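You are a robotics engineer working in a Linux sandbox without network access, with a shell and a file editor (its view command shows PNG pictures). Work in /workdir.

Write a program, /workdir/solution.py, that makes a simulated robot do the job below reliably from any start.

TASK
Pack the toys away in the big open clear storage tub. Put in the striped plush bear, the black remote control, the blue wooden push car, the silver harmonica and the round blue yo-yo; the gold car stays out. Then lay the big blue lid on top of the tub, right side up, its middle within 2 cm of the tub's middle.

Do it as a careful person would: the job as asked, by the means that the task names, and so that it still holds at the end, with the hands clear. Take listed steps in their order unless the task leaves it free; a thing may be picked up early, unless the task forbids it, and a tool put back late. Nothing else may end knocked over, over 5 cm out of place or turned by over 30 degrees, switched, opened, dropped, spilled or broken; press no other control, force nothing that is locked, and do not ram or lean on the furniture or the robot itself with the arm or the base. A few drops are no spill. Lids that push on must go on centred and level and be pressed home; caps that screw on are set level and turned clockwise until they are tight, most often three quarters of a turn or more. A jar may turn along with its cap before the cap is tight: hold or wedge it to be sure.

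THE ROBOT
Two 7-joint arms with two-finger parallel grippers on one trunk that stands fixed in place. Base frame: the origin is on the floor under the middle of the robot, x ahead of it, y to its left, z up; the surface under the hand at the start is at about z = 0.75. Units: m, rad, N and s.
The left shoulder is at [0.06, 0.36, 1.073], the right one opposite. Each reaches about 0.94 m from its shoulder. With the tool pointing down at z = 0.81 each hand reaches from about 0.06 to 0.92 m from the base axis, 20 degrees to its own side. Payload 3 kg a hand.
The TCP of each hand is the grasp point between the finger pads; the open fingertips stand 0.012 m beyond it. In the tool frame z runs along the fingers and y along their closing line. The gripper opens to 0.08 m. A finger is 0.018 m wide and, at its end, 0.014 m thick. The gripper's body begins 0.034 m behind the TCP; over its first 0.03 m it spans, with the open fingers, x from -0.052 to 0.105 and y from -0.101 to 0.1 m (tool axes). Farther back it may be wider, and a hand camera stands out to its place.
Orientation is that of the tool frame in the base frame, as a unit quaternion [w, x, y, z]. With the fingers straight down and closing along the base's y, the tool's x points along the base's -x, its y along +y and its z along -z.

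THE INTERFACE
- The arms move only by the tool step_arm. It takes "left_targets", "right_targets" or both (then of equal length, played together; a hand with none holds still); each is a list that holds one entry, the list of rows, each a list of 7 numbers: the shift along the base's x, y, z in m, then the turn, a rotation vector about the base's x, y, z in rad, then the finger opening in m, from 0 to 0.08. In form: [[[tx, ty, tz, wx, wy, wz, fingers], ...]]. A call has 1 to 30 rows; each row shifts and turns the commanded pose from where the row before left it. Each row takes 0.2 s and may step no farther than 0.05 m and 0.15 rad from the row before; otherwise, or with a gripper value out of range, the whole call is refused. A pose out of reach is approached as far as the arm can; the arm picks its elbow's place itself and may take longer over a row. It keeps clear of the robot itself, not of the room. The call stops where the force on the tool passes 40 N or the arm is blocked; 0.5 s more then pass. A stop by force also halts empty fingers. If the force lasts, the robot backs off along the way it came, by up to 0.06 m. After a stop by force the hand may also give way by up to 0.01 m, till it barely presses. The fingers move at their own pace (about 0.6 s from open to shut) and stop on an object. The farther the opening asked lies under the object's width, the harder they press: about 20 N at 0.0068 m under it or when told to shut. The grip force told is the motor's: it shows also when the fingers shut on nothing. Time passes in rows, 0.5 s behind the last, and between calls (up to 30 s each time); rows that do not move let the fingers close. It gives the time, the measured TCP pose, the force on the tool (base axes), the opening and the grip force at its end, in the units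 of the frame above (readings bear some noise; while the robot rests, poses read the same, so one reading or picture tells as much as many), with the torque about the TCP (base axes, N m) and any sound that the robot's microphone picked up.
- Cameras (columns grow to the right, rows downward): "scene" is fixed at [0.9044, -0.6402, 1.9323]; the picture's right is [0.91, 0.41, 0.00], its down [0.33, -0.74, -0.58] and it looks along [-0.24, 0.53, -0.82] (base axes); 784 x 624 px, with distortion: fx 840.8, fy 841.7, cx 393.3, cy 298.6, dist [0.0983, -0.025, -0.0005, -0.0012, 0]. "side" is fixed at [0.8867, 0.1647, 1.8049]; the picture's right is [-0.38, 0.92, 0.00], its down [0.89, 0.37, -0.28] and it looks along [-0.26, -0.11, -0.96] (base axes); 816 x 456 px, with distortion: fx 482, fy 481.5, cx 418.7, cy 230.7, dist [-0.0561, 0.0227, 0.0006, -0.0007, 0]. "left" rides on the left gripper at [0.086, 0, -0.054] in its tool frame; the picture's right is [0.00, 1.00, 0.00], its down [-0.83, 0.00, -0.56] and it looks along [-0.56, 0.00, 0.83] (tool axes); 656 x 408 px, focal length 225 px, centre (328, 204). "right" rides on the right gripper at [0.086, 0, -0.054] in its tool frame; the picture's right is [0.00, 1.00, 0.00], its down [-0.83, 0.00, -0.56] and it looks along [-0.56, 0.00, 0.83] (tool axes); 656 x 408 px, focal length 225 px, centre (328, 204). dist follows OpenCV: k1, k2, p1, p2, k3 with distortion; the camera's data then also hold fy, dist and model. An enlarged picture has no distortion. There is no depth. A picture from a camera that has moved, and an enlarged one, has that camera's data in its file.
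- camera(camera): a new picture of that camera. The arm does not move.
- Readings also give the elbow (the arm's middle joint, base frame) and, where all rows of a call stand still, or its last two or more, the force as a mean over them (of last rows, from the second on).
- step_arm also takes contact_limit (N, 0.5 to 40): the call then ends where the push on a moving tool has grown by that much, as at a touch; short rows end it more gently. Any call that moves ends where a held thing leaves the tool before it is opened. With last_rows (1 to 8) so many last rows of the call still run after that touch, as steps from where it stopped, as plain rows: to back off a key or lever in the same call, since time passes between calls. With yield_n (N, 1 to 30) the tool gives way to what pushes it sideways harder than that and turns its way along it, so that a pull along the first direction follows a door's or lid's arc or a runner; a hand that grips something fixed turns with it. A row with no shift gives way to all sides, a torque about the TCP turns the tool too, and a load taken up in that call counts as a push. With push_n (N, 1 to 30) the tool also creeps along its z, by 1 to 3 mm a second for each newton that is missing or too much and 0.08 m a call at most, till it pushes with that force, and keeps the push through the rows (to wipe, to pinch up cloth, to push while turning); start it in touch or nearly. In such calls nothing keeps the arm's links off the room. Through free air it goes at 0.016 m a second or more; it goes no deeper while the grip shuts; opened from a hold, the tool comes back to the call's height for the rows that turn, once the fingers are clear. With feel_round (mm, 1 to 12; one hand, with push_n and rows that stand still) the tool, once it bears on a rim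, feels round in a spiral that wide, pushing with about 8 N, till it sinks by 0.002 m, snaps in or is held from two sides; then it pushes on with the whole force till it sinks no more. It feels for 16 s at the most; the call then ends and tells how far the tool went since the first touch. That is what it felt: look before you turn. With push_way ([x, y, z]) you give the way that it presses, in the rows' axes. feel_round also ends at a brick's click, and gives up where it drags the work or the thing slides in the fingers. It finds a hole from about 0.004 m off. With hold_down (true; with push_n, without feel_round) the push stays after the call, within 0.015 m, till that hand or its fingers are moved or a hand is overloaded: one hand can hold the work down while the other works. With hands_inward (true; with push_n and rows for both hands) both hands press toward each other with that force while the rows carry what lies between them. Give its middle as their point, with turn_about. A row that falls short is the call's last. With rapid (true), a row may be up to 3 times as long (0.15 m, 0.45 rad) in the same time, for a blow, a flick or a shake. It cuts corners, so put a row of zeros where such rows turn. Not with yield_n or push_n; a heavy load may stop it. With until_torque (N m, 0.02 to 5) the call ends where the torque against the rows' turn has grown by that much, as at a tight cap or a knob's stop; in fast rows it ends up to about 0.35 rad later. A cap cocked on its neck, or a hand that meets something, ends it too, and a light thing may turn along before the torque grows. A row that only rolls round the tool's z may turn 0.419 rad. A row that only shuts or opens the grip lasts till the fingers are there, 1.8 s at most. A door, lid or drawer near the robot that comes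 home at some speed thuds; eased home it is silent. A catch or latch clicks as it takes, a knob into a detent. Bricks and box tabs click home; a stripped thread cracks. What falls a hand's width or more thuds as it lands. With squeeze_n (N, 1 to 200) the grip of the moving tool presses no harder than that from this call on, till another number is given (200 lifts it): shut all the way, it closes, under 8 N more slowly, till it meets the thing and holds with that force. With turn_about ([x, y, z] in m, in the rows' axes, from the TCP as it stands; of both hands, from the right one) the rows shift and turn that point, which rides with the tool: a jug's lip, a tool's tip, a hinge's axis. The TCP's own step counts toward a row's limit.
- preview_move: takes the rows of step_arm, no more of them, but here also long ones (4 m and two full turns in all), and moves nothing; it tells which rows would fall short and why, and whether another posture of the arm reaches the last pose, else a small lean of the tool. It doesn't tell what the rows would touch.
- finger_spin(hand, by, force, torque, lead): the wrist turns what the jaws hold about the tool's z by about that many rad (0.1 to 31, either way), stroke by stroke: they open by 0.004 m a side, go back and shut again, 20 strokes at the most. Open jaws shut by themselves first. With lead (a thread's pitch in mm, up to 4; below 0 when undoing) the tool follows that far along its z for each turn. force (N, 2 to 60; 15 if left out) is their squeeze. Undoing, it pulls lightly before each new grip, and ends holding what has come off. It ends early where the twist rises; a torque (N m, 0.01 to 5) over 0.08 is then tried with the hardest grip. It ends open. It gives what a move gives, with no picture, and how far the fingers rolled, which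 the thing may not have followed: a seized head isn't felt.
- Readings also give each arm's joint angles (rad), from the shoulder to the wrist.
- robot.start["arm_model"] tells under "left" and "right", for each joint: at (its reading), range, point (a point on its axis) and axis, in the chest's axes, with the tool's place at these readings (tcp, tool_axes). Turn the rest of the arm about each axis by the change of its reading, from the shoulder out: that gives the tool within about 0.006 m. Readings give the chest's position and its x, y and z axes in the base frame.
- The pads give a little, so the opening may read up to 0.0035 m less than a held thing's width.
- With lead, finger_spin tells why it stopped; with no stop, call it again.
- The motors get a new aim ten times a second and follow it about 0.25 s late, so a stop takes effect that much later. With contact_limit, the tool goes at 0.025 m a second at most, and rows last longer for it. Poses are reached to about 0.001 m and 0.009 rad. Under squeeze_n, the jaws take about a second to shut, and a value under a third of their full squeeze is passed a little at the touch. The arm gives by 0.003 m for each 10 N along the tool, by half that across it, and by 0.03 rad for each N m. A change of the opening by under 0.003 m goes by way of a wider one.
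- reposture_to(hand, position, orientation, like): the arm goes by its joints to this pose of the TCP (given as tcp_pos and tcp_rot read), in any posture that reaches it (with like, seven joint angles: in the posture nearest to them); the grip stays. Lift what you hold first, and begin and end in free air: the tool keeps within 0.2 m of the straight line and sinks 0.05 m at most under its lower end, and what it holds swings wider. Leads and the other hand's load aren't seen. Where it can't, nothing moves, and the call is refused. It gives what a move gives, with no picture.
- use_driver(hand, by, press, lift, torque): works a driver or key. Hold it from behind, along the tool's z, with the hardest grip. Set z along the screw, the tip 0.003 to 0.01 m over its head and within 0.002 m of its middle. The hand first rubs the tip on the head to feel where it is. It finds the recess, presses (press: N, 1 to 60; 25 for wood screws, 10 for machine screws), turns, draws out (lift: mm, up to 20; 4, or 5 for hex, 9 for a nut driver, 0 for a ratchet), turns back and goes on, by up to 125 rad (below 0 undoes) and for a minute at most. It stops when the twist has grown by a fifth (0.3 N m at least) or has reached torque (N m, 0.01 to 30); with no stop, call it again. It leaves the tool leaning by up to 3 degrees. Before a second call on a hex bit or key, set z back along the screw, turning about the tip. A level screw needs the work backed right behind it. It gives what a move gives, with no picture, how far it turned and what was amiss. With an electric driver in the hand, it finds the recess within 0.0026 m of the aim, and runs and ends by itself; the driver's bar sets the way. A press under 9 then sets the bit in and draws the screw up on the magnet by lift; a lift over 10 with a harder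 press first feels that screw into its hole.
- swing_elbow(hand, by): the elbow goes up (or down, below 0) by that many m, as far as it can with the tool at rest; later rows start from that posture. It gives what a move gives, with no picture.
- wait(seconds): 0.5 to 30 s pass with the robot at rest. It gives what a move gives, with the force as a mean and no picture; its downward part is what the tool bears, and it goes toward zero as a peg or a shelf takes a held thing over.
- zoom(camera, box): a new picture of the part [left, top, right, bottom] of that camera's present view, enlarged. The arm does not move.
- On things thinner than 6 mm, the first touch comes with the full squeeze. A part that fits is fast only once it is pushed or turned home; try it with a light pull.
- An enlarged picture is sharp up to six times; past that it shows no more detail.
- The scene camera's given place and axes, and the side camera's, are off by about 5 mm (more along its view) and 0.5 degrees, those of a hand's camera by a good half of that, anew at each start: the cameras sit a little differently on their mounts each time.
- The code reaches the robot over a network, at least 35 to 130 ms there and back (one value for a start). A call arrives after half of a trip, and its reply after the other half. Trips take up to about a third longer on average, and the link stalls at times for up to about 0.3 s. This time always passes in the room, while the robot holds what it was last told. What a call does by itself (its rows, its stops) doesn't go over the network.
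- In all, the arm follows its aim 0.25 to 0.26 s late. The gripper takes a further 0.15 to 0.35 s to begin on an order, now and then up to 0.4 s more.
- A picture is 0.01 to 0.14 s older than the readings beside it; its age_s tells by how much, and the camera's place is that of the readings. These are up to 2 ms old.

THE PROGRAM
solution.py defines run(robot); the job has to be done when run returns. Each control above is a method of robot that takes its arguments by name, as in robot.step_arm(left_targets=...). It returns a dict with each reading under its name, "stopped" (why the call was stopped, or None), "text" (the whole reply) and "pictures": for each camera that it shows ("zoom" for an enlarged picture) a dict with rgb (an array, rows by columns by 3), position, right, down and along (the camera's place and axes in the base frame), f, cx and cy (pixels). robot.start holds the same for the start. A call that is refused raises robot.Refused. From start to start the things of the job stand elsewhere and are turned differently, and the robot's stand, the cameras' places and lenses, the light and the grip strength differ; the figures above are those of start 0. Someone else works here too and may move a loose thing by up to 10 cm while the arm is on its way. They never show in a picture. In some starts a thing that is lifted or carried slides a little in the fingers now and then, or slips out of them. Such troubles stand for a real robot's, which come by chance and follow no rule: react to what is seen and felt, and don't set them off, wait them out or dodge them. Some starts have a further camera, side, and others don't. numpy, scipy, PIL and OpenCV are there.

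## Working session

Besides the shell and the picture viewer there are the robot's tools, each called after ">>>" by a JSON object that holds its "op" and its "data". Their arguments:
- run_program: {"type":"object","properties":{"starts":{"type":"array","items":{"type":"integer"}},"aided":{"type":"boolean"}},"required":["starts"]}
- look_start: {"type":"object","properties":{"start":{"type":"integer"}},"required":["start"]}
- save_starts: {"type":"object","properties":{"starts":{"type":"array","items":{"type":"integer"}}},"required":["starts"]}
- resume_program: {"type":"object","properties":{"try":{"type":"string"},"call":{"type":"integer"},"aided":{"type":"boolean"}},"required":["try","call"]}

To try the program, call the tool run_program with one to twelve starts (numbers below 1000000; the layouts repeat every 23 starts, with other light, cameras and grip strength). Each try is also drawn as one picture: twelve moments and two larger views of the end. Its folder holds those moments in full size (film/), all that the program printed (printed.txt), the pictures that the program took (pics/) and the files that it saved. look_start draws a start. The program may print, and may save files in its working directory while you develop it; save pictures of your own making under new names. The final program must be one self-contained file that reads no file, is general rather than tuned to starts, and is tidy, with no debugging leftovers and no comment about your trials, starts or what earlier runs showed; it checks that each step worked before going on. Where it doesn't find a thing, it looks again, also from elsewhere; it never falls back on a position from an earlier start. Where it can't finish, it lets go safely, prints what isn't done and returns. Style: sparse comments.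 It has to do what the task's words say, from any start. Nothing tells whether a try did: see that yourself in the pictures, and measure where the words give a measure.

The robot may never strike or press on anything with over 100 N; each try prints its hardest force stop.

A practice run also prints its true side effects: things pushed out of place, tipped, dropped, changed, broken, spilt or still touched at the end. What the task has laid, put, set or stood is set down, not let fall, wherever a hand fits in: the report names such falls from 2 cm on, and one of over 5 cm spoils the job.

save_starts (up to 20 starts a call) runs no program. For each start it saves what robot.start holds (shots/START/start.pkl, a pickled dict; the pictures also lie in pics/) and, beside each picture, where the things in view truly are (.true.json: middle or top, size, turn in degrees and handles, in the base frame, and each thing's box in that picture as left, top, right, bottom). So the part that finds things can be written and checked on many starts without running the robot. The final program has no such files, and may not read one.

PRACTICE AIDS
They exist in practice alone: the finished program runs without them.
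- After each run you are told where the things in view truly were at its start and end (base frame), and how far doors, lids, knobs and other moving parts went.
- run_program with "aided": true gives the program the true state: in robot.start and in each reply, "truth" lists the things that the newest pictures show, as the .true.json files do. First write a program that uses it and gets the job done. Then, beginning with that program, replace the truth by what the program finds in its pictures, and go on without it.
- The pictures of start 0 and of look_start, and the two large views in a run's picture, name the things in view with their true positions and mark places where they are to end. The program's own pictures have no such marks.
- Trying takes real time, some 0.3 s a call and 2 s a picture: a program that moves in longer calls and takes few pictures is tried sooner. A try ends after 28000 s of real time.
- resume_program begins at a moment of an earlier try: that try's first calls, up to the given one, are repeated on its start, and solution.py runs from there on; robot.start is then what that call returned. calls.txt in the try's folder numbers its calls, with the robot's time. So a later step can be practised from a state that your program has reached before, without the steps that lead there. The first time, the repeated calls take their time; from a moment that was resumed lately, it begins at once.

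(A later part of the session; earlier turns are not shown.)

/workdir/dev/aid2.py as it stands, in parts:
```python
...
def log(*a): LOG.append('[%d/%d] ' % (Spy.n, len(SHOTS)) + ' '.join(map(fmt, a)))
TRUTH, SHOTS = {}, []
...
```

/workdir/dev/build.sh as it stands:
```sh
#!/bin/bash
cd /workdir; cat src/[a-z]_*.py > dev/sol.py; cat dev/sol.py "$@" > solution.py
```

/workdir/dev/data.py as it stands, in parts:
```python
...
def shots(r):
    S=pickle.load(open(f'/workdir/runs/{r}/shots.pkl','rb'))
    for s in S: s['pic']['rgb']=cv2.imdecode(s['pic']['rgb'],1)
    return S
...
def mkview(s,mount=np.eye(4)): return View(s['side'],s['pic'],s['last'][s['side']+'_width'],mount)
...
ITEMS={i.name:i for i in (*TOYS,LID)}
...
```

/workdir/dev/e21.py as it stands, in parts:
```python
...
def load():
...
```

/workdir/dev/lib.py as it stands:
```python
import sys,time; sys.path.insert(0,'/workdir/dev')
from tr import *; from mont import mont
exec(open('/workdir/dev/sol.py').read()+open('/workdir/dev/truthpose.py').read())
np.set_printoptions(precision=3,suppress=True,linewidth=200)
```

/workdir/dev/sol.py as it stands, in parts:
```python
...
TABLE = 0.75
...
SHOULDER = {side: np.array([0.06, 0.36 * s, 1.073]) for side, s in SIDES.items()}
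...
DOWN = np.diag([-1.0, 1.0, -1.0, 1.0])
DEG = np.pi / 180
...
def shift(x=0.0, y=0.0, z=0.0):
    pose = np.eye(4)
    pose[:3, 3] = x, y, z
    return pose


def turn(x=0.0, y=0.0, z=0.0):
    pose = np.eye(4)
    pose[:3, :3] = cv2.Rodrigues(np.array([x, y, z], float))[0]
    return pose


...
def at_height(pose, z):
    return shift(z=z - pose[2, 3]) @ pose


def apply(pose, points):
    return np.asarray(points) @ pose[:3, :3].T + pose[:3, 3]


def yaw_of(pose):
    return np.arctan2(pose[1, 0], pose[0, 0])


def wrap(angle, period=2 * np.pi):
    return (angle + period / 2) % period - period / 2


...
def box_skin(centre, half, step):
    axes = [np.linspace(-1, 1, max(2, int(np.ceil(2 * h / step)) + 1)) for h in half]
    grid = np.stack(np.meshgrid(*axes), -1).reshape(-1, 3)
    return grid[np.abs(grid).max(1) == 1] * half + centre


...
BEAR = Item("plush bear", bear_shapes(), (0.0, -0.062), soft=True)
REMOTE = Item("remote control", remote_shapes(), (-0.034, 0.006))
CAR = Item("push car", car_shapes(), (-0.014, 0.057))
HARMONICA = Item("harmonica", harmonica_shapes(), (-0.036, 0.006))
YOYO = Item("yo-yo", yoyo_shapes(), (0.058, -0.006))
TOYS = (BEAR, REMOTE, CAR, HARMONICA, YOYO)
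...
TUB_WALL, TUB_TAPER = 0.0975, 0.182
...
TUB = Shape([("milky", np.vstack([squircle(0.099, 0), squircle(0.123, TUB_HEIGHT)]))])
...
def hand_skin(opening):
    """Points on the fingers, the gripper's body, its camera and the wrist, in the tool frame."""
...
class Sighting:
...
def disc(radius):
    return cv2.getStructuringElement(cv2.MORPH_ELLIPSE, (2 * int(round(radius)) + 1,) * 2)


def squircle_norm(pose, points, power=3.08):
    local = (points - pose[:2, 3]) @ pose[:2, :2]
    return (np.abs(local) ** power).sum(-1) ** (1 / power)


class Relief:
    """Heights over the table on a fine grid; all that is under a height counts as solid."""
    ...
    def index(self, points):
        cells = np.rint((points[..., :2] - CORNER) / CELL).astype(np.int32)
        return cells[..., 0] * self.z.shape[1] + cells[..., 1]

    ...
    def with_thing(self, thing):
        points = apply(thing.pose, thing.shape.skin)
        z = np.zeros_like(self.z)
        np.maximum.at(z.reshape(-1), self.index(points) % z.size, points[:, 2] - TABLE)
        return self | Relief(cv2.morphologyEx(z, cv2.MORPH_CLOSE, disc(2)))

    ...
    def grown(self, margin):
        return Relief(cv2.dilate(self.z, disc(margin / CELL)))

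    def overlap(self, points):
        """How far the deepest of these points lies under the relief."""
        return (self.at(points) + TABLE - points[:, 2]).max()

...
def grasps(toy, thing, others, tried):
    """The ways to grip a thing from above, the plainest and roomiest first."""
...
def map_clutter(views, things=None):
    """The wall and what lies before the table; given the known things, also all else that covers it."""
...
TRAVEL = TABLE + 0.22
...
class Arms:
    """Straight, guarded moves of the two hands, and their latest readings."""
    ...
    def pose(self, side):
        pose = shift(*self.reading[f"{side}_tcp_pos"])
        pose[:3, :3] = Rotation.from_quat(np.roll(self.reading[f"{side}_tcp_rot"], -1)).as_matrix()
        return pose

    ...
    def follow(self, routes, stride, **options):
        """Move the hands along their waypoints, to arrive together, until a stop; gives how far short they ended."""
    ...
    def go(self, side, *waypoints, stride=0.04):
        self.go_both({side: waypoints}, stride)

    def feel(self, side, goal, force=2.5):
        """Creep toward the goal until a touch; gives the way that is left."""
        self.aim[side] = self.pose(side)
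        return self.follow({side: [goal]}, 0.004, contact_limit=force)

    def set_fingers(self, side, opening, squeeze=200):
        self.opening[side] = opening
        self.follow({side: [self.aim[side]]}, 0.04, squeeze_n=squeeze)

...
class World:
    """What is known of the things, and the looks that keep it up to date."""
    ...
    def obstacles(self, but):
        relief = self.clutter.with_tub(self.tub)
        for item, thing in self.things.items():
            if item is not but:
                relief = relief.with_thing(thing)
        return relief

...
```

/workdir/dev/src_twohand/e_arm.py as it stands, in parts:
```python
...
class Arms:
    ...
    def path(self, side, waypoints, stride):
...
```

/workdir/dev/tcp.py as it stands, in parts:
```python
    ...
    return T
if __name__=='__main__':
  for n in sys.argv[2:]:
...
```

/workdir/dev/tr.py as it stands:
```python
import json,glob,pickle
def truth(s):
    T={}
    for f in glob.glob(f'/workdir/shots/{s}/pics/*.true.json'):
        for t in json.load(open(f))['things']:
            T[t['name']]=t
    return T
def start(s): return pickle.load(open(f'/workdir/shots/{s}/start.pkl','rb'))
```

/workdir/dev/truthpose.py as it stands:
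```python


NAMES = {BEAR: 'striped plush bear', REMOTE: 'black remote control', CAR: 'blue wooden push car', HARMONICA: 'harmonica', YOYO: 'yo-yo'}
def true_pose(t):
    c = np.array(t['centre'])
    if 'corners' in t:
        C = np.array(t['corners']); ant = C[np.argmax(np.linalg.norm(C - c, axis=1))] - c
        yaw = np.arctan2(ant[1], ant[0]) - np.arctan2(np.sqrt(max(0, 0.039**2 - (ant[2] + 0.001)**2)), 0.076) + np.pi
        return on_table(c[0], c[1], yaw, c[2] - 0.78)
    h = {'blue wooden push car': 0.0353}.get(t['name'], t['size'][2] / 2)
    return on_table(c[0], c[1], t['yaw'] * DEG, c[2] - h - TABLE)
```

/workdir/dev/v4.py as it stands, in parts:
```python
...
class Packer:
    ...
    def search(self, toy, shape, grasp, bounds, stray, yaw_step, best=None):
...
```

```bash
cd /workdir; cat dev/data.py; cat dev/t_near.py; cat dev/ed.py; cat dev/e16.py; nproc; free -g | head -2
```

```text
from lib import *
def shots(r):
    S=pickle.load(open(f'/workdir/runs/{r}/shots.pkl','rb'))
    for s in S: s['pic']['rgb']=cv2.imdecode(s['pic']['rgb'],1)
    return S
def runs(*pats): return sorted(p.split('/')[-2] for pat in pats for p in glob.glob(f'/workdir/runs/{pat}*/shots.pkl'))
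def ttub(s): t=s['truth']['clear storage tub']; return on_table(*t['centre'][:2],t['yaw']*DEG)
def mkview(s,mount=np.eye(4)): return View(s['side'],s['pic'],s['last'][s['side']+'_width'],mount)
def perr(a,b,per=2*np.pi): return np.r_[(a[:3,3]-b[:3,3])*1000,wrap(yaw_of(a)-yaw_of(b),per)/DEG].round(1)
MOUNTS=pickle.load(open('/workdir/dev/mounts.pkl','rb'))
def outline(im,v,th,k=1,col=(0,255,0)):
    for p in th.shape.parts:
        h=cv2.convexHull(np.rint(((v.project(apply(th.pose,p.skin))+.5)*k-.5)*16).astype(np.int32)); cv2.polylines(im,[h],True,col,1,cv2.LINE_AA,4)
def crop(v,things,size=400,gain=1.5,pad=1.25):
    P=v.project(apply(things[0].pose,things[0].shape.skin)); c=(P.min(0)+P.max(0))/2; k=size/(np.ptp(P,axis=0).max()*pad)
    k=min(k,5); im=cv2.resize((255*(v.rgb/255.)**(1/gain)).astype(np.uint8),None,fx=k,fy=k,interpolation=cv2.INTER_CUBIC)
    for th,col in zip(things,[(0,255,0),(255,0,0),(0,255,255),(255,0,255),(255,255,0)]): outline(im,v,th,k,col)
    return cv2.getRectSubPix(im,(size,size),tuple(map(float,c*k)))
ITEMS={i.name:i for i in (*TOYS,LID)}
def world_at(r,idx):
    S=shots(r); MM=pickle.load(open('/workdir/dev/m13.pkl','rb')); w=World(None,None); w.mounts=MM.get(r) or S[-1]['mounts']
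    things=lambda s:{ITEMS[n]:Sighting(ITEMS[n].shapes[k],p) for n,(k,p) in s['things'].items()}
    s=next(s for s in S if 'inspect' in s['tag'])
    w.clutter=map_clutter([mkview(x,w.mounts[x['side']]) for x in S[:8]],[*things(s).values(),Sighting(TUB,s['tub'])])
    w.things,w.tub=things(S[idx]),S[idx]['tub']
    return w,S
def gs(g): return '%s c%.1f x%.3f z%.3f r%.1f op%.3f lean%s'%(g.side,g.cost,g.grip.x,g.grip.z,g.grip.risk,g.opening,(lean_and_yaw(g.side,g.tool)[0][:2]/DEG).round())
def relief_im(cl,truth):
    im=cv2.applyColorMap(np.clip(cl.z/0.08*255,0,255).astype(np.uint8),cv2.COLORMAP_JET)[:,:,::-1].copy()
    for n,t in truth.items():
        if 'size' in t and 'yaw' in t:
            box=apply(on_table(*t['centre'][:2],t['yaw']*DEG),np.array([(1,1,0),(1,-1,0),(-1,-1,0),(-1,1,0)])*np.array(t['size'])/2)
            cv2.polylines(im,[np.rint((box[:,:2]-CORNER)/CELL)[:,::-1].astype(np.int32)],True,(255,255,255))
    return im[100:520,150:900][::-1,::-1]
AM=start(0)['arm_model']
def fk(side,q):
    M=AM[side]; T=shift(z=1.073); P=[];A=[]
    for at,p,a,x in zip(M['at'],M['point'],M['axis'],q):
        P.append(apply(T,p)); A.append(T[:3,:3]@a); T=T@shift(*p)@turn(*np.array(a)*(x-at))@shift(*-np.array(p))
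    return np.array(P),np.array(A),apply(T,M['tcp'])
def toolof(L,side):
    tool=shift(*L[side+'_tcp_pos']); tool[:3,:3]=Rotation.from_quat(np.roll(L[side+'_tcp_rot'],-1)).as_matrix(); return tool
import json,os
from PIL import Image
def pics(r):
    out=[]
    for f in sorted(glob.glob(f'/workdir/runs/{r}/pics/*.json')):
        n,side=os.path.basename(f)[:-5].split('_',1)
        if side not in SIDES or int(n)==0: continue
        p=json.load(open(f)); p['rgb']=np.array(Image.open(f[:-4]+'png').convert('RGB'))
        v=View(side,p,.08,np.eye(4)); v.n=int(n); v.tool=v.given@np.linalg.inv(shift(*LENS)@turn(y=-LENS_TILT)@turn(z=np.pi/2)); out.append(v)
    return out
def lspics(P):
    for i,v in enumerate(P): print(i,v.n,v.side,v.tool[:3,3].round(3),'z',v.tool[:3,2].round(2),'y',v.tool[:3,1].round(2))
import sys; sys.path.insert(0,'/workdir/dev')
from data import *
res={}; ims=[]; lab=[]
for r in runs('011','008'):
    S=shots(r)
    for s in S:
        kind,_,name=s['tag'].partition(' ')
        if kind not in('hover','down') : continue
        toy=[t for t in TOYS if t.name==name][0]; t=s['truth'][NAMES[toy]]; P=true_pose(t); v=mkview(s,MOUNTS[r,s['side']])
        g=Sighting(toy.shapes[0],at_height(shift(.005,-.004)@P@turn(z=.06),TABLE)); t0=time.time()
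        m=Matcher([v],g,[Sighting(TUB,ttub(s))]); b=m.fit_any(toy,g) if kind=='hover' else m.fit(g,FLAT)
        e=perr(np.linalg.inv(P)@b.pose,np.eye(4),np.pi if toy is HARMONICA else 2*np.pi)[[0,1,3]]; 
        if toy is YOYO: e[2]=0
        c=m.contrast(b); res.setdefault((kind,name),[]).append([*e,c,time.time()-t0])
        if abs(e[:2]).max()>4 or abs(e[2])>6 or b.shape is not toy.shapes[0] or c<.45: print(r,s['tag'],e,toy.shapes.index(b.shape),'%.2f'%c,t.get('tilt')); ims.append(crop(v,[b],300)); lab.append(r[-2:]+s['tag'])
for k,v in res.items(): v=np.array(v); print(k,'med',np.median(v,0).round(2),'p90',np.percentile(abs(v[:,:3]),90,axis=0).round(1),'minc %.2f'%v[:,3].min())
mont(ims[:18],6,(300,300),'v/a.png',lab)
def sub(f,a,b,n=1):
    f='/workdir/'+f; s=open(f).read(); assert s.count(a)==n,(f,a,s.count(a)); open(f,'w').write(s.replace(a,b))
def between(f,a,b,new):
    f='/workdir/'+f; s=open(f).read(); i=s.index(a); j=s.index(b,i+1) if b else len(s); open(f,'w').write(s[:i]+new+s[j:])


def _run(robot):
    job = Job(robot); w, arms = job.world, job.arms
    w.survey()
    for x, over, extra in ((0, .016, .030),) * 2 + ((0, .021, .029),) * 2 + ((0, .012, .030),) * 2 + ((-.025, .018, .032),) * 2+ ((0, .022, .024),) * 2:
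        try:
            if REMOTE not in w.things: w.find(REMOTE, w.look_over(w.lost[REMOTE]))
            th = w.things[REMOTE]; k = REMOTE.shapes.index(th.shape)
            others = w.obstacles(REMOTE); near = others.grown(.008)
            opts = [g for g in grasps(REMOTE, th, others, []) if not g.grip.risk]
            if np.min([np.linalg.norm(th.pose[:2, 3] - SHOULDER[s][:2]) for s in SIDES]) > .8 or others.grown(.04).overlap(apply(th.pose, th.shape.sole)) > 0.002:
                d = plan_draw(th, opts, others.grown(.02), w.tub)
                if d and np.linalg.norm(d[1]) > .015:
                    job.draw(REMOTE, job.take(REMOTE, d[0]), *d[1:]); w.find(REMOTE, w.look_over(w.lost[REMOTE])); th = w.things[REMOTE]
                    opts = [g for g in grasps(REMOTE, th, others, []) if not g.grip.risk]
            g = opts[0]; side = g.side
            arms.reach(side, shift(z=.1) @ g.tool)
            seen = w.recheck(REMOTE, side); k = REMOTE.shapes.index(seen.shape)
            local = np.linalg.inv(th.pose) @ g.tool; local[:3, 3] = 0
            s = {0: -1, 1: 1, 2: 1, 3: -1}[k]
            route = [seen.pose @ shift(x, s * (y + .028), over + f * (extra - over)) @ local @ shift(z=-.012) for y, f in ((-.021, 0), (-.012, 0), (-.004, .55), (.005, .9), (.014, 1), (.02, 1))]
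            t0 = dict(TRUTH['black remote control'])
            arms.opening[side] = .056
            arms.go(side, shift(z=.04) @ route[0]); left = arms.feel(side, route[0])
            tl = []
            for r in route[1:]:
                miss = arms.follow({side: [r]}, .004, contact_limit=4); w.shoot(side); tl.append(TRUTH['black remote control']['tilt'])
            job.grasp = g; job.let_go(.056); w.lose(REMOTE, seen.middle); w.shoot(side)
            t1 = TRUTH['black remote control']
            log('RES', (x, over, extra), 'shape', k, 'h', seen.shape.height, 'lean', (lean_and_yaw(side, g.tool)[0][:2] / DEG).round(), 'left', left, miss, 'tilt', tl, t1['tilt'], 'yaw', t1['yaw'] - t0['yaw'], 'moved', np.subtract(t1['centre'], t0['centre']))
        except Halt: job.recover()
2
               total        used        free      shared  buff/cache   available
Mem:               3           0           3           0           0           3
```

```bash
cd /workdir
cp -r src dev/src_v4; cat dev/lib.py; python3 - <<'E'
import glob,re,numpy as np,collections
for f in sorted(glob.glob('runs/0[1-5]*/log.txt')):
    L=open(f).read().split('\n')
    for i,l in enumerate(L):
        m=re.search(r't \d+ (.*) moved \[(.*)\] tilt (\S+)',l)
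        if m:
            d=np.array(m[2].split(),float)
            if np.hypot(*d[:2])>0.025 and abs(d[2])<0.004 and not any('TESTDROP' in k for k in L): print(f[5:-8],m[1][-12:],d[:2],np.hypot(*d[:2]).round(3),end=' | ')
E
ls runs/*/shots.pkl | sed 's/.*runs\///;s/\/shots.pkl//' | awk -F_start '{print $2%23, $0}' | sort -n | awk '{a[$1]=a[$1]" "$2} END{for(k in a) print k,a[k]}' | sort -n
```

```text
import sys,time; sys.path.insert(0,'/workdir/dev')
from tr import *; from mont import mont
exec(open('/workdir/dev/sol.py').read()+open('/workdir/dev/truthpose.py').read())
np.set_printoptions(precision=3,suppress=True,linewidth=200)
013_start74 mote control [ 0.059 -0.063] 0.086 | 013_start77 mote control [-0.04   0.055] 0.068 | 013_start84 yo-yo [0.025 0.054] 0.06 | 013_start87 mote control [-0.052 -0.006] 0.052 | 013_start87 mote control [-0.03  -0.003] 0.03 | 013_start87 harmonica [-0.063  0.024] 0.067 | 015_start8 yo-yo [ 0.015 -0.051] 0.053 | 016_start45 harmonica [-0.061  0.004] 0.061 | 016_start62 mote control [-0.046  0.042] 0.062 | 018_start109 harmonica [0.02  0.059] 0.062 | 018_start109  storage tub [-0.109  0.012] 0.11 | 018_start112 mote control [0.032 0.049] 0.059 | 020_start109 mote control [-0.032 -0.086] 0.092 | 020_start122 mote control [-0.023  0.059] 0.063 | 020_start137 mote control [ 0.018 -0.02 ] 0.027 | 020_start137 mote control [ 0.029 -0.033] 0.044 | 020_start154 mote control [-0.028  0.042] 0.05 | 020_start154 yo-yo [-0.125 -0.182] 0.221 | 024_start249 mote control [0.008 0.04 ] 0.041 | 024_start249 mote control [0.006 0.033] 0.034 | 031_start22 d plush bear [0.    0.026] 0.026 | 034_start269 harmonica [0.019 0.069] 0.072 | 034_start87 mote control [-0.028  0.091] 0.095 | 035_start109 mote control [-0.043 -0.031] 0.053 | 035_start122 yo-yo [-0.045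  0.004] 0.045 | 035_start122 yo-yo [-0.048  0.004] 0.048 | 036_start112 yo-yo [0.005 0.061] 0.061 | 036_start131 yo-yo [ 0.    -0.027] 0.027 | 044_start312 mote control [-0.078  0.004] 0.078 | 044_start315 mote control [-0.009 -0.09 ] 0.09 | 044_start316 harmonica [-0.045 -0.076] 0.088 | 0  003_start0 008_start0 012_start0 040_start322 041_start322 044_start322 053_start0
1  011_start47 012_start47 018_start116 053_start1
2  011_start48 013_start71 053_start2
3  011_start49 012_start49 031_start3 053_start3
4  007_start4 013_start73 031_start4 034_start4 053_start4
5  013_start74 014_start74 043_start304 044_start304 053_start5
6  013_start75 034_start75 040_start305 053_start6
7  011_start53 012_start53 018_start99 020_start122 034_start122 035_start122 035_start99 036_start122 053_start7
8  013_start77 015_start8 021_start8
9  013_start78 034_start78 054_start9 056_start9
10  011_start56 013_start79 056_start10
11  013_start80 014_start80 016_start80 040_start310
12  011_start58 014_start12 016_start12 031_start12 036_start12 054_start12
13  018_start105 043_start312 044_start312
14  018_start106 034_start106 040_start313
15  011_start61 013_start84 016_start84 018_start107
16  004_start16 005_start16 008_start16 009_start16 010_start16 013_start85 016_start62 016_start85 020_start131 020_start154 021_start16 024_start269 034_start154 034_start269 035_start154 035_start246 036_start131 044_start154 044_start315
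17  018_start109 020_start109 020_start132 024_start247 031_start247 034_start247 035_start109 035_start247 036_start247 044_start247 044_start316
18  011_start64 013_start87 016_start87 034_start87 035_start87 056_start87
19  013_start88 014_start88 015_start19 024_start249 034_start88 035_start249 036_start249 052_start341 054_start341 055_start341 056_start341
20  018_start112 036_start112 044_start319
21  018_start113 031_start113 034_start113 036_start113 040_start320 041_start320 043_start320
22  016_start22 016_start45 020_start137 021_start22 031_start22 034_start22 035_start137 035_start22 036_start137
```

```bash
cd /workdir && cat > dev/mkworlds.py <<'E'
import sys; sys.path.insert(0,'/workdir/dev')
from data import *
R='053_start0 053_start1 053_start2 053_start3 053_start4 053_start5 053_start6 053_start7 013_start77 056_start9 056_start10 016_start80 054_start12 044_start312 034_start106 018_start107 044_start315 044_start316 056_start87 056_start341 044_start319 043_start320 036_start137'.split()
out=[]
for r in R:
    S=shots(r); w=World(None,None); w.mounts=S[-1]['mounts']
    s=next(s for s in S if 'inspect' in s['tag'])
    th={ITEMS[n]:Sighting(ITEMS[n].shapes[k],p) for n,(k,p) in s['things'].items()}
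    cl=map_clutter([mkview(x,w.mounts[x['side']]) for x in S[:8]],[*th.values(),Sighting(TUB,s['tub'])])
    out.append(dict(run=r,z=cl.z.astype(np.float16),things=s['things'],tub=s['tub'],truth=s['truth'])); print(r,len(th),s['tub'][:2,3],[t.pose[:2,3] for t in th.values()])
pickle.dump(out,open('/workdir/dev/worlds.pkl','wb'))
E
time python3 dev/mkworlds.py
```

```text
053_start0 6 [0.562 0.225] [array([ 0.42 , -0.098]), array([ 0.681, -0.142]), array([0.811, 0.374]), array([0.771, 0.215]), array([ 0.773, -0.19 ]), array([0.697, 0.014])]
053_start1 6 [0.523 0.132] [array([ 0.377, -0.19 ]), array([ 0.607, -0.13 ]), array([0.94 , 0.319]), array([0.903, 0.171]), array([ 0.816, -0.159]), array([0.722, 0.021])]
053_start2 6 [0.49  0.112] [array([ 0.37 , -0.208]), array([ 0.6  , -0.147]), array([0.582, 0.288]), array([0.671, 0.163]), array([ 0.696, -0.26 ]), array([0.681, 0.059])]
053_start3 6 [0.566 0.218] [array([ 0.42 , -0.184]), array([ 0.714, -0.239]), array([0.864, 0.319]), array([0.88 , 0.033]), array([ 0.725, -0.069]), array([ 0.838, -0.095])]
053_start4 6 [0.472 0.134] [array([ 0.404, -0.19 ]), array([ 0.641, -0.208]), array([0.736, 0.2  ]), array([0.713, 0.036]), array([ 0.858, -0.033]), array([0.852, 0.081])]
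053_start5 6 [0.513 0.163] [array([ 0.415, -0.189]), array([ 0.647, -0.083]), array([0.777, 0.265]), array([0.775, 0.149]), array([ 0.644, -0.25 ]), array([0.831, 0.038])]
053_start6 6 [0.47  0.224] [array([ 0.337, -0.14 ]), array([ 0.602, -0.128]), array([0.718, 0.312]), array([0.869, 0.026]), array([ 0.741, -0.224]), array([0.712, 0.006])]
053_start7 6 [0.569 0.151] [array([ 0.401, -0.14 ]), array([ 0.641, -0.215]), array([0.742, 0.348]), array([0.884, 0.127]), array([ 0.77 , -0.182]), array([0.884, 0.027])]
013_start77 6 [0.49  0.226] [array([ 0.37 , -0.095]), array([ 0.591, -0.216]), array([0.848, 0.36 ]), array([0.865, 0.081]), array([ 0.761, -0.197]), array([0.677, 0.052])]
056_start9 6 [0.452 0.131] [array([ 0.332, -0.189]), array([ 0.674, -0.038]), array([0.676, 0.139]), array([0.791, 0.268]), array([ 0.651, -0.288]), array([0.836, 0.084])]
056_start10 6 [0.525 0.224] [array([ 0.382, -0.14 ]), array([ 0.593, -0.158]), array([0.931, 0.156]), array([0.791, 0.248]), array([ 0.805, -0.128]), array([0.832, 0.086])]
016_start80 6 [0.486 0.017] [array([ 0.37 , -0.275]), array([ 0.607, -0.372]), array([0.622, 0.271]), array([0.781, 0.082]), array([ 0.739, -0.195]), array([0.86, 0.01])]
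054_start12 6 [0.564 0.298] [array([ 0.42 , -0.036]), array([ 0.666, -0.042]), array([0.823, 0.408]), array([0.803, 0.069]), array([ 0.821, -0.048]), array([0.732, 0.118])]
044_start312 6 [0.559 0.133] [array([ 0.39, -0.14]), array([ 0.612, -0.159]), array([0.88 , 0.144]), array([0.857, 0.27 ]), array([ 0.772, -0.144]), array([0.806, 0.012])]
034_start106 6 [0.49  0.181] [array([ 0.371, -0.176]), array([ 0.608, -0.272]), array([0.719, 0.067]), array([0.826, 0.264]), array([ 0.688, -0.078]), array([ 0.57, -0.08])]
018_start107 6 [0.527 0.23 ] [array([ 0.406, -0.09 ]), array([0.655, 0.006]), array([0.922, 0.136]), array([ 0.87 , -0.038]), array([ 0.799, -0.19 ]), array([0.718, 0.172])]
044_start315 6 [0.556 0.193] [array([ 0.371, -0.229]), array([ 0.589, -0.161]), array([0.773, 0.15 ]), array([0.898, 0.031]), array([ 0.759, -0.259]), array([ 0.768, -0.097])]
044_start316 6 [0.489 0.078] [array([ 0.369, -0.242]), array([ 0.604, -0.209]), array([0.719, 0.203]), array([0.88, 0.12]), array([ 0.759, -0.183]), array([ 0.883, -0.024])]
056_start87 6 [0.47  0.121] [array([ 0.401, -0.191]), array([ 0.647, -0.154]), array([0.899, 0.224]), array([0.701, 0.212]), array([ 0.773, -0.353]), array([0.879, 0.046])]
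056_start341 6 [0.453 0.131] [array([ 0.334, -0.19 ]), array([ 0.61 , -0.276]), array([0.626, 0.071]), array([ 0.856, -0.012]), array([ 0.743, -0.233]), array([ 0.621, -0.09 ])]
044_start319 6 [0.486 0.186] [array([ 0.369, -0.167]), array([ 0.502, -0.37 ]), array([0.852, 0.382]), array([0.874, 0.131]), array([ 0.713, -0.092]), array([0.692, 0.054])]
043_start320 6 [0.542 0.144] [array([ 0.369, -0.229]), array([ 0.606, -0.201]), array([0.769, 0.29 ]), array([ 0.872, -0.006]), array([ 0.76 , -0.229]), array([ 0.569, -0.077])]
036_start137 6 [0.482 0.014] [array([ 0.317, -0.29 ]), array([ 0.543, -0.237]), array([0.639, 0.302]), array([ 0.92 , -0.113]), array([ 0.705, -0.383]), array([ 0.773, -0.024])]
real	0m13.625s
user	0m11.919s
sys	0m1.801s
```

```bash
cd /workdir && cat > dev/study.py <<'E'
import sys; sys.path.insert(0,'/workdir/dev')
from data import *
cv2.setNumThreads(1)
WS=pickle.load(open('/workdir/dev/worlds.pkl','rb'))
def world(k,toy=None):
    d=WS[k]; w=World(None,None); w.clutter=Relief(d['z']); w.tub=d['tub']
    w.things={ITEMS[n]:Sighting(ITEMS[n].shapes[j],p) for n,(j,p) in d['things'].items()}
    for t in TOYS[:TOYS.index(toy)] if toy else (): del w.things[t]
    return w
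def free(w,toy,th):
    r=w.clutter
    for i,t in w.things.items():
        if i is not toy: r=r.with_thing(t)
    P=apply(th.pose,th.shape.skin)
    r=Relief(cv2.erode(r.z,disc(1)))
    return r.overlap(apply(th.pose,th.shape.sole))<0.001 and (squircle_norm(w.tub,P[:,:2])-0.0995-TUB_TAPER*(P[:,2]-TABLE)).min()>0.002
if __name__=='__main__':
  out=[]
  for k in range(int(sys.argv[1]),23,2):
    rng=np.random.default_rng(k)
    for toy in TOYS:
        w=world(k,toy); t0=w.things[toy]; n=0; others=w.obstacles(toy)
        while n<5:
            a,d=rng.uniform(0,2*np.pi),rng.uniform(.05,.1); th=Sighting(t0.shape,shift(d*np.cos(a),d*np.sin(a))@t0.pose)
            if not free(w,toy,th): continue
            n+=1; G=grasps(toy,th,others,[]); tight=others.grown(.002)
            cl=[tight.overlap(apply(g.tool,hand_skin(g.opening))) for g in G[:60]]
            reach=min(np.linalg.norm(th.pose[:2,3]-s[:2]) for s in SHOULDER.values())
            rec=dict(k=k,toy=toy.name,pose=th.pose,cost=G[0].cost if G else 999,clash=min(cl,default=1),norm=squircle_norm(w.tub,th.pose[:2,3]),reach=reach); out.append(rec)
            if rec['cost']>6: print(k,toy.name,th.pose[:2,3],'cost %.1f clash %.3f norm %.3f reach %.3f'%(rec['cost'],rec['clash'],rec['norm'],reach),flush=True)
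  pickle.dump(out,open(f'/workdir/dev/study{sys.argv[1]}.pkl','wb'))
E
export OMP_NUM_THREADS=1 OPENBLAS_NUM_THREADS=1; (python3 dev/study.py 0 > /tmp/s0.txt 2>&1 &  python3 dev/study.py 1 > /tmp/s1.txt 2>&1; wait); sort -k2,2 -k1,1n /tmp/s0.txt /tmp/s1.txt
```

```text
2 harmonica [0.621 0.051] cost 37.2 clash 0.055 norm 0.135 reach 0.640
3 harmonica [ 0.801 -0.178] cost 7.6 clash -0.004 norm 0.457 reach 0.763
3 harmonica [ 0.818 -0.156] cost 12.4 clash 0.015 norm 0.450 reach 0.785
5 harmonica [0.898 0.091] cost 221.8 clash -0.003 norm 0.389 reach 0.880
7 harmonica [0.858 0.078] cost 21.8 clash 0.009 norm 0.293 reach 0.846
9 harmonica [0.847 0.031] cost 7.1 clash -0.003 norm 0.396 reach 0.853
10 harmonica [0.881 0.011] cost 22.3 clash 0.018 norm 0.387 reach 0.892
10 harmonica [0.922 0.079] cost 999.0 clash 1.000 norm 0.379 reach 0.906
11 harmonica [ 0.856 -0.049] cost 14.4 clash -0.004 norm 0.350 reach 0.855
11 harmonica [ 0.881 -0.046] cost 25.5 clash 0.020 norm 0.373 reach 0.879
11 harmonica [0.778 0.032] cost 10.6 clash -0.006 norm 0.286 reach 0.790
15 harmonica [0.67  0.125] cost 37.2 clash -0.003 norm 0.159 reach 0.654
18 harmonica [ 0.871 -0.035] cost 21.1 clash 0.020 norm 0.425 reach 0.874
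18 harmonica [ 0.881 -0.04 ] cost 27.1 clash 0.029 norm 0.436 reach 0.881
21 harmonica [ 0.586 -0.021] cost 37.2 clash -0.003 norm 0.170 reach 0.625
2 plush bear [ 0.587 -0.065] cost 6.4 clash -0.015 norm 0.186 reach 0.604
13 push car [0.934 0.132] cost 10.1 clash -0.043 norm 0.374 reach 0.904
15 push car [0.977 0.164] cost 999.0 clash 1.000 norm 0.450 reach 0.938
1 remote control [ 0.863 -0.107] cost 28.5 clash 0.032 norm 0.368 reach 0.842
4 remote control [0.777 0.005] cost 14.6 clash -0.005 norm 0.328 reach 0.800
6 remote control [ 0.787 -0.168] cost 10.7 clash 0.003 norm 0.459 reach 0.752
6 remote control [ 0.799 -0.206] cost 19.2 clash 0.023 norm 0.495 reach 0.755
14 remote control [ 0.716 -0.035] cost 14.3 clash 0.003 norm 0.295 reach 0.732
14 remote control [ 0.741 -0.001] cost 12.9 clash 0.005 norm 0.284 reach 0.770
17 remote control [ 0.785 -0.228] cost 12.3 clash 0.009 norm 0.377 reach 0.737
21 remote control [ 0.788 -0.15 ] cost 11.2 clash 0.003 norm 0.359 reach 0.757
1 yo-yo [0.935 0.115] cost 10.0 clash -0.014 norm 0.402 reach 0.909
1 yo-yo [0.955 0.119] cost 999.0 clash 1.000 norm 0.422 reach 0.927
3 yo-yo [0.917 0.112] cost 7.3 clash -0.014 norm 0.330 reach 0.892
3 yo-yo [0.945 0.056] cost 999.0 clash 1.000 norm 0.379 reach 0.936
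3 yo-yo [0.959 0.015] cost 999.0 clash 1.000 norm 0.414 reach 0.963
7 yo-yo [0.912 0.064] cost 25.3 clash -0.014 norm 0.348 reach 0.902
16 yo-yo [ 0.864 -0.028] cost 8.7 clash -0.014 norm 0.350 reach 0.870
16 yo-yo [ 0.867 -0.014] cost 6.1 clash -0.014 norm 0.348 reach 0.878
16 yo-yo [ 0.9   -0.037] cost 29.2 clash 0.028 norm 0.385 reach 0.900
19 yo-yo [ 0.911 -0.037] cost 38.8 clash 0.030 norm 0.465 reach 0.911
19 yo-yo [0.918 0.045] cost 999.0 clash 1.000 norm 0.465 reach 0.914
21 yo-yo [ 0.917 -0.031] cost 999.0 clash 1.000 norm 0.367 reach 0.918
```

```bash
cd /workdir && cat > dev/e23.py <<'E'


def _run(robot):
    arms = Arms(robot)
    def tr(toy):
        robot.camera(camera=side); return dict(TRUTH[NAMES[toy]])
    for toy in (HARMONICA, REMOTE, BEAR, CAR, YOYO):
        t = TRUTH.get(NAMES[toy])
        if not t: continue
        c = np.array(t['centre']); side = 'left' if c[1] > 0 else 'right'
        tub = np.array(TRUTH['clear storage tub']['centre'])
        if np.linalg.norm(c[:2] - SHOULDER[side][:2]) > 0.76 or np.linalg.norm(c[:2] - tub[:2]) < 0.25: continue
        out = c[:2] - SHOULDER[side][:2]; az = np.arctan2(out[1], out[0])
        for x, pitch, ang, force in ((0, 20, 90, 3), (0, 20, -90, 2), (0, 20, 0, 3), (0, 40, 180, 3), (.035, 40, 90, 3), (.035, 20, -90, 5)):
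            if toy in (YOYO, CAR, BEAR): x = x / 3
            try:
                t = TRUTH[NAMES[toy]]; P = true_pose(t); top = {BEAR: .063, CAR: .062}.get(toy, 2 * (t['centre'][2] - TABLE))
                p = apply(P, (x, 0, 0)); p[2] = TABLE + top
                tool = shift(*p) @ turn(z=az) @ turn(y=-pitch * DEG) @ turn(z=0) @ DOWN
                tips = box_skin((0, 0, .012), (.009, .014, 0), 1); low = tips[np.argmin(apply(tool, tips)[:, 2])] * (1, 0, 1)
                tool = tool @ shift(*-low)
                arms.reach(side, shift(z=.07) @ tool) if arms.aim[side][2, 3] > TABLE + .2 else arms.go(side, shift(z=.07) @ tool)
                arms.set_fingers(side, 0.0, 10)
                arms.go(side, shift(z=.02) @ tool); left = arms.feel(side, shift(z=-.012) @ tool, 2)
                a = yaw_of(P) + ang * DEG; move = .035 * np.array([np.cos(a), np.sin(a), 0])
                z0 = arms.pose(side)[2, 3]; c0 = arms.reading['clock']
                miss = arms.follow({side: [shift(*move) @ arms.aim[side]]}, .004, push_n=force, push_way=[0, 0, -1])
                r = arms.reading; dz = arms.pose(side)[2, 3] - z0
                arms.aim[side] = arms.pose(side); g = shift(z=.07) @ arms.aim[side]; m2 = arms.follow({side: [g]}, .015)
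                t1 = tr(toy)
                log('RES', toy.name, (x, pitch, ang, force), 'left', left, 'miss', miss, m2, 'dz', dz, 'dt', r['clock'] - c0, 'F', r[side + '_contact_force'], 'move', move, 'moved', np.subtract(t1['centre'], t['centre']), 'yaw', wrap(yaw_of(true_pose(t1)) - yaw_of(P)) / DEG, 'tilt', t1.get('tilt'))
            except Halt: pass
        arms.go(side, at_height(arms.aim[side], TRAVEL + .02))
E
dev/build.sh dev/truthpose.py dev/aid2.py dev/e23.py
```

```text
(no output)
```

>>> {"op": "run_program", "data": {"starts": [19,4], "aided": true}}

```text
start 19: the program ran to its end; ended at 242 s after 130 calls; force stops 0; side effects: none; picture: runs/062_start19/film.png
truly, at the start (base frame, m): striped plush bear middle [0.609, -0.276, 0.78]; clear storage tub middle [0.454, 0.13, 0.804], turned -90.0 degrees; blue wooden push car middle [0.626, 0.071, 0.785], turned -108.0 degrees; black remote control middle [0.743, -0.233, 0.765], turned -60.0 degrees; yo-yo middle [0.855, -0.012, 0.768], turned 80.0 degrees; harmonica middle [0.622, -0.091, 0.76], turned 54.0 degrees; blue tub lid middle [0.334, -0.19, 0.757], turned -90.0 degrees; rear push car wheels middle [0.638, 0.107, 0.766], turned to 0.0 degrees (shut 0.0, open 360.0); front push car wheels middle [0.614, 0.035, 0.766], turned to 0.0 degrees (shut 0.0, open 360.0); rear axle middle [0.628, -0.432, 0.765], turned to -0.0 degrees (shut 0.0, open 360.0); left car door middle [0.685, -0.398, 0.779], turned to 0.0 degrees (shut 0.0, open 60.0)
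truly, at the end (base frame, m): striped plush bear middle [0.608, -0.275, 0.78]; clear storage tub middle [0.447, 0.141, 0.804], turned -90.0 degrees; blue wooden push car middle [0.626, 0.071, 0.785], turned -108.0 degrees; black remote control middle [0.749, -0.229, 0.766], turned -53.0 degrees; yo-yo middle [0.855, -0.012, 0.768], turned 80.0 degrees; harmonica middle [0.624, -0.087, 0.76], turned 59.0 degrees; blue tub lid middle [0.334, -0.19, 0.757], turned -90.0 degrees; left car door middle [0.685, -0.398, 0.779], turned to 0.0 degrees (shut 0.0, open 60.0); rear axle middle [0.628, -0.432, 0.765], turned to -0.0 degrees (shut 0.0, open 360.0); gold toy car middle [0.68, -0.431, 0.781], turned -89.0 degrees; orange forward key middle [0.716, -0.212, 0.767], slid to -0.0 (shut 0.0, open 0.002); black reverse key middle [0.736, -0.236, 0.767], slid to -0.0 (shut 0.0, open 0.002); left front wheel middle [0.732, -0.394, 0.765], turned to 0.0 degrees (shut 0.0, open 360.0); right car door middle [0.686, -0.465, 0.779], turned to 0.0 degrees (shut 0.0, open 60.0); sponge middle [0.55, 0.595, 0.766]; plastic cup middle [0.675, 0.62, 0.8], turned -90.0 degrees
truly, parts that move: rear push car wheels turns from 0 (shut) to 360 (open) degrees: 0 at the start, 0 to 0 on the way, 0 at the end; front push car wheels turns from 0 (shut) to 360 (open) degrees: 0 at the start, 0 to 0 on the way, 0 at the end; rear axle turns from 0 (shut) to 360 (open) degrees: -0 at the start, -0 to -0 on the way, -0 at the end; left car door turns from 0 (shut) to 60 (open) degrees: 0 at the start, 0 to 0 on the way, 0 at the end; surface spray bottle trigger turns from 0 (shut) to 20 (open) degrees: -0 at the start, -0 to -0 on the way, -0 at the end; kitchen scale tare button slides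 from 0 (shut) to 2 (open) mm: -0 at the start, -0 to -0 on the way, -0 at the end; orange forward key slides from 0 (shut) to 2 (open) mm: -0 at the start, -0 to -0 on the way, -0 at the end; clear pencil case lid turns from 0 (shut) to 110 (open) degrees: 134.7 at the start, 134.7 to 134.7 on the way, 134.7 at the end

start 4: the program ran to its end; ended at 243 s after 127 calls; force stops 1, the hardest at 40 N; side effects: none; picture: runs/062_start4/film.png
truly, at the start (base frame, m): striped plush bear middle [0.641, -0.208, 0.78]; clear storage tub middle [0.473, 0.134, 0.804], turned 76.0 degrees; blue wooden push car middle [0.737, 0.199, 0.785], turned 168.0 degrees; black remote control middle [0.858, -0.032, 0.765], turned -159.0 degrees; yo-yo middle [0.713, 0.036, 0.768], turned 165.0 degrees; harmonica middle [0.854, 0.082, 0.76], turned 149.0 degrees; blue tub lid middle [0.404, -0.19, 0.757], turned -90.0 degrees; battery middle [0.56, 0.385, 0.761], turned 3.0 degrees
truly, at the end (base frame, m): striped plush bear middle [0.644, -0.209, 0.78]; clear storage tub middle [0.438, 0.12, 0.804], turned 69.0 degrees; blue wooden push car middle [0.744, 0.202, 0.785], turned 171.0 degrees; black remote control middle [0.858, -0.032, 0.765], turned -159.0 degrees; yo-yo middle [0.68, 0.036, 0.768], turned 166.0 degrees; harmonica middle [0.854, 0.082, 0.76], turned 149.0 degrees; blue tub lid middle [0.404, -0.19, 0.757], turned -90.0 degrees; front push car wheels middle [0.706, 0.208, 0.766], turned to -29.4 degrees (shut 0.0, open 360.0); black reverse key middle [0.855, -0.018, 0.766], slid to -0.0 (shut 0.0, open 0.002); rear push car wheels middle [0.781, 0.197, 0.766], turned to -49.5 degrees (shut 0.0, open 360.0); orange forward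 key middle [0.883, -0.005, 0.767], slid to -0.0 (shut 0.0, open 0.002); clear pencil case middle [0.867, -0.186, 0.76], turned -90.0 degrees; clear pencil case lid middle [0.931, -0.186, 0.791], turned to 134.7 degrees (shut 0.0, open 110.0); rear axle middle [0.697, -0.432, 0.765], turned to -0.0 degrees (shut 0.0, open 360.0); small steel screwdriver middle [0.724, -0.535, 0.754], turned -149.0 degrees; right car door middle [0.755, -0.465, 0.779], turned to 0.0 degrees (shut 0.0, open 60.0)
truly, parts that move: surface spray bottle trigger turns from 0 (shut) to 20 (open) degrees: -0 at the start, -0 to -0 on the way, -0 at the end; kitchen scale tare button slides from 0 (shut) to 2 (open) mm: -0 at the start, -0 to -0 on the way, -0 at the end; left car door turns from 0 (shut) to 60 (open) degrees: 0 at the start, 0 to 0 on the way, 0 at the end; rear axle turns from 0 (shut) to 360 (open) degrees: -0 at the start, -0 to -0 on the way, -0 at the end; left front wheel turns from 0 (shut) to 360 (open) degrees: 0 at the start, 0 to 0 on the way, 0 at the end; right car door turns from 0 (shut) to 60 (open) degrees: 0 at the start, 0 to 0 on the way, 0 at the end; clear pencil case lid turns from 0 (shut) to 110 (open) degrees: 134.7 at the start, 134.7 to 134.7 on the way, 134.7 at the end; black reverse key slides from 0 (shut) to 2 (open) mm: -0 at the start, -0 to -0 on the way, -0 at the end
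```

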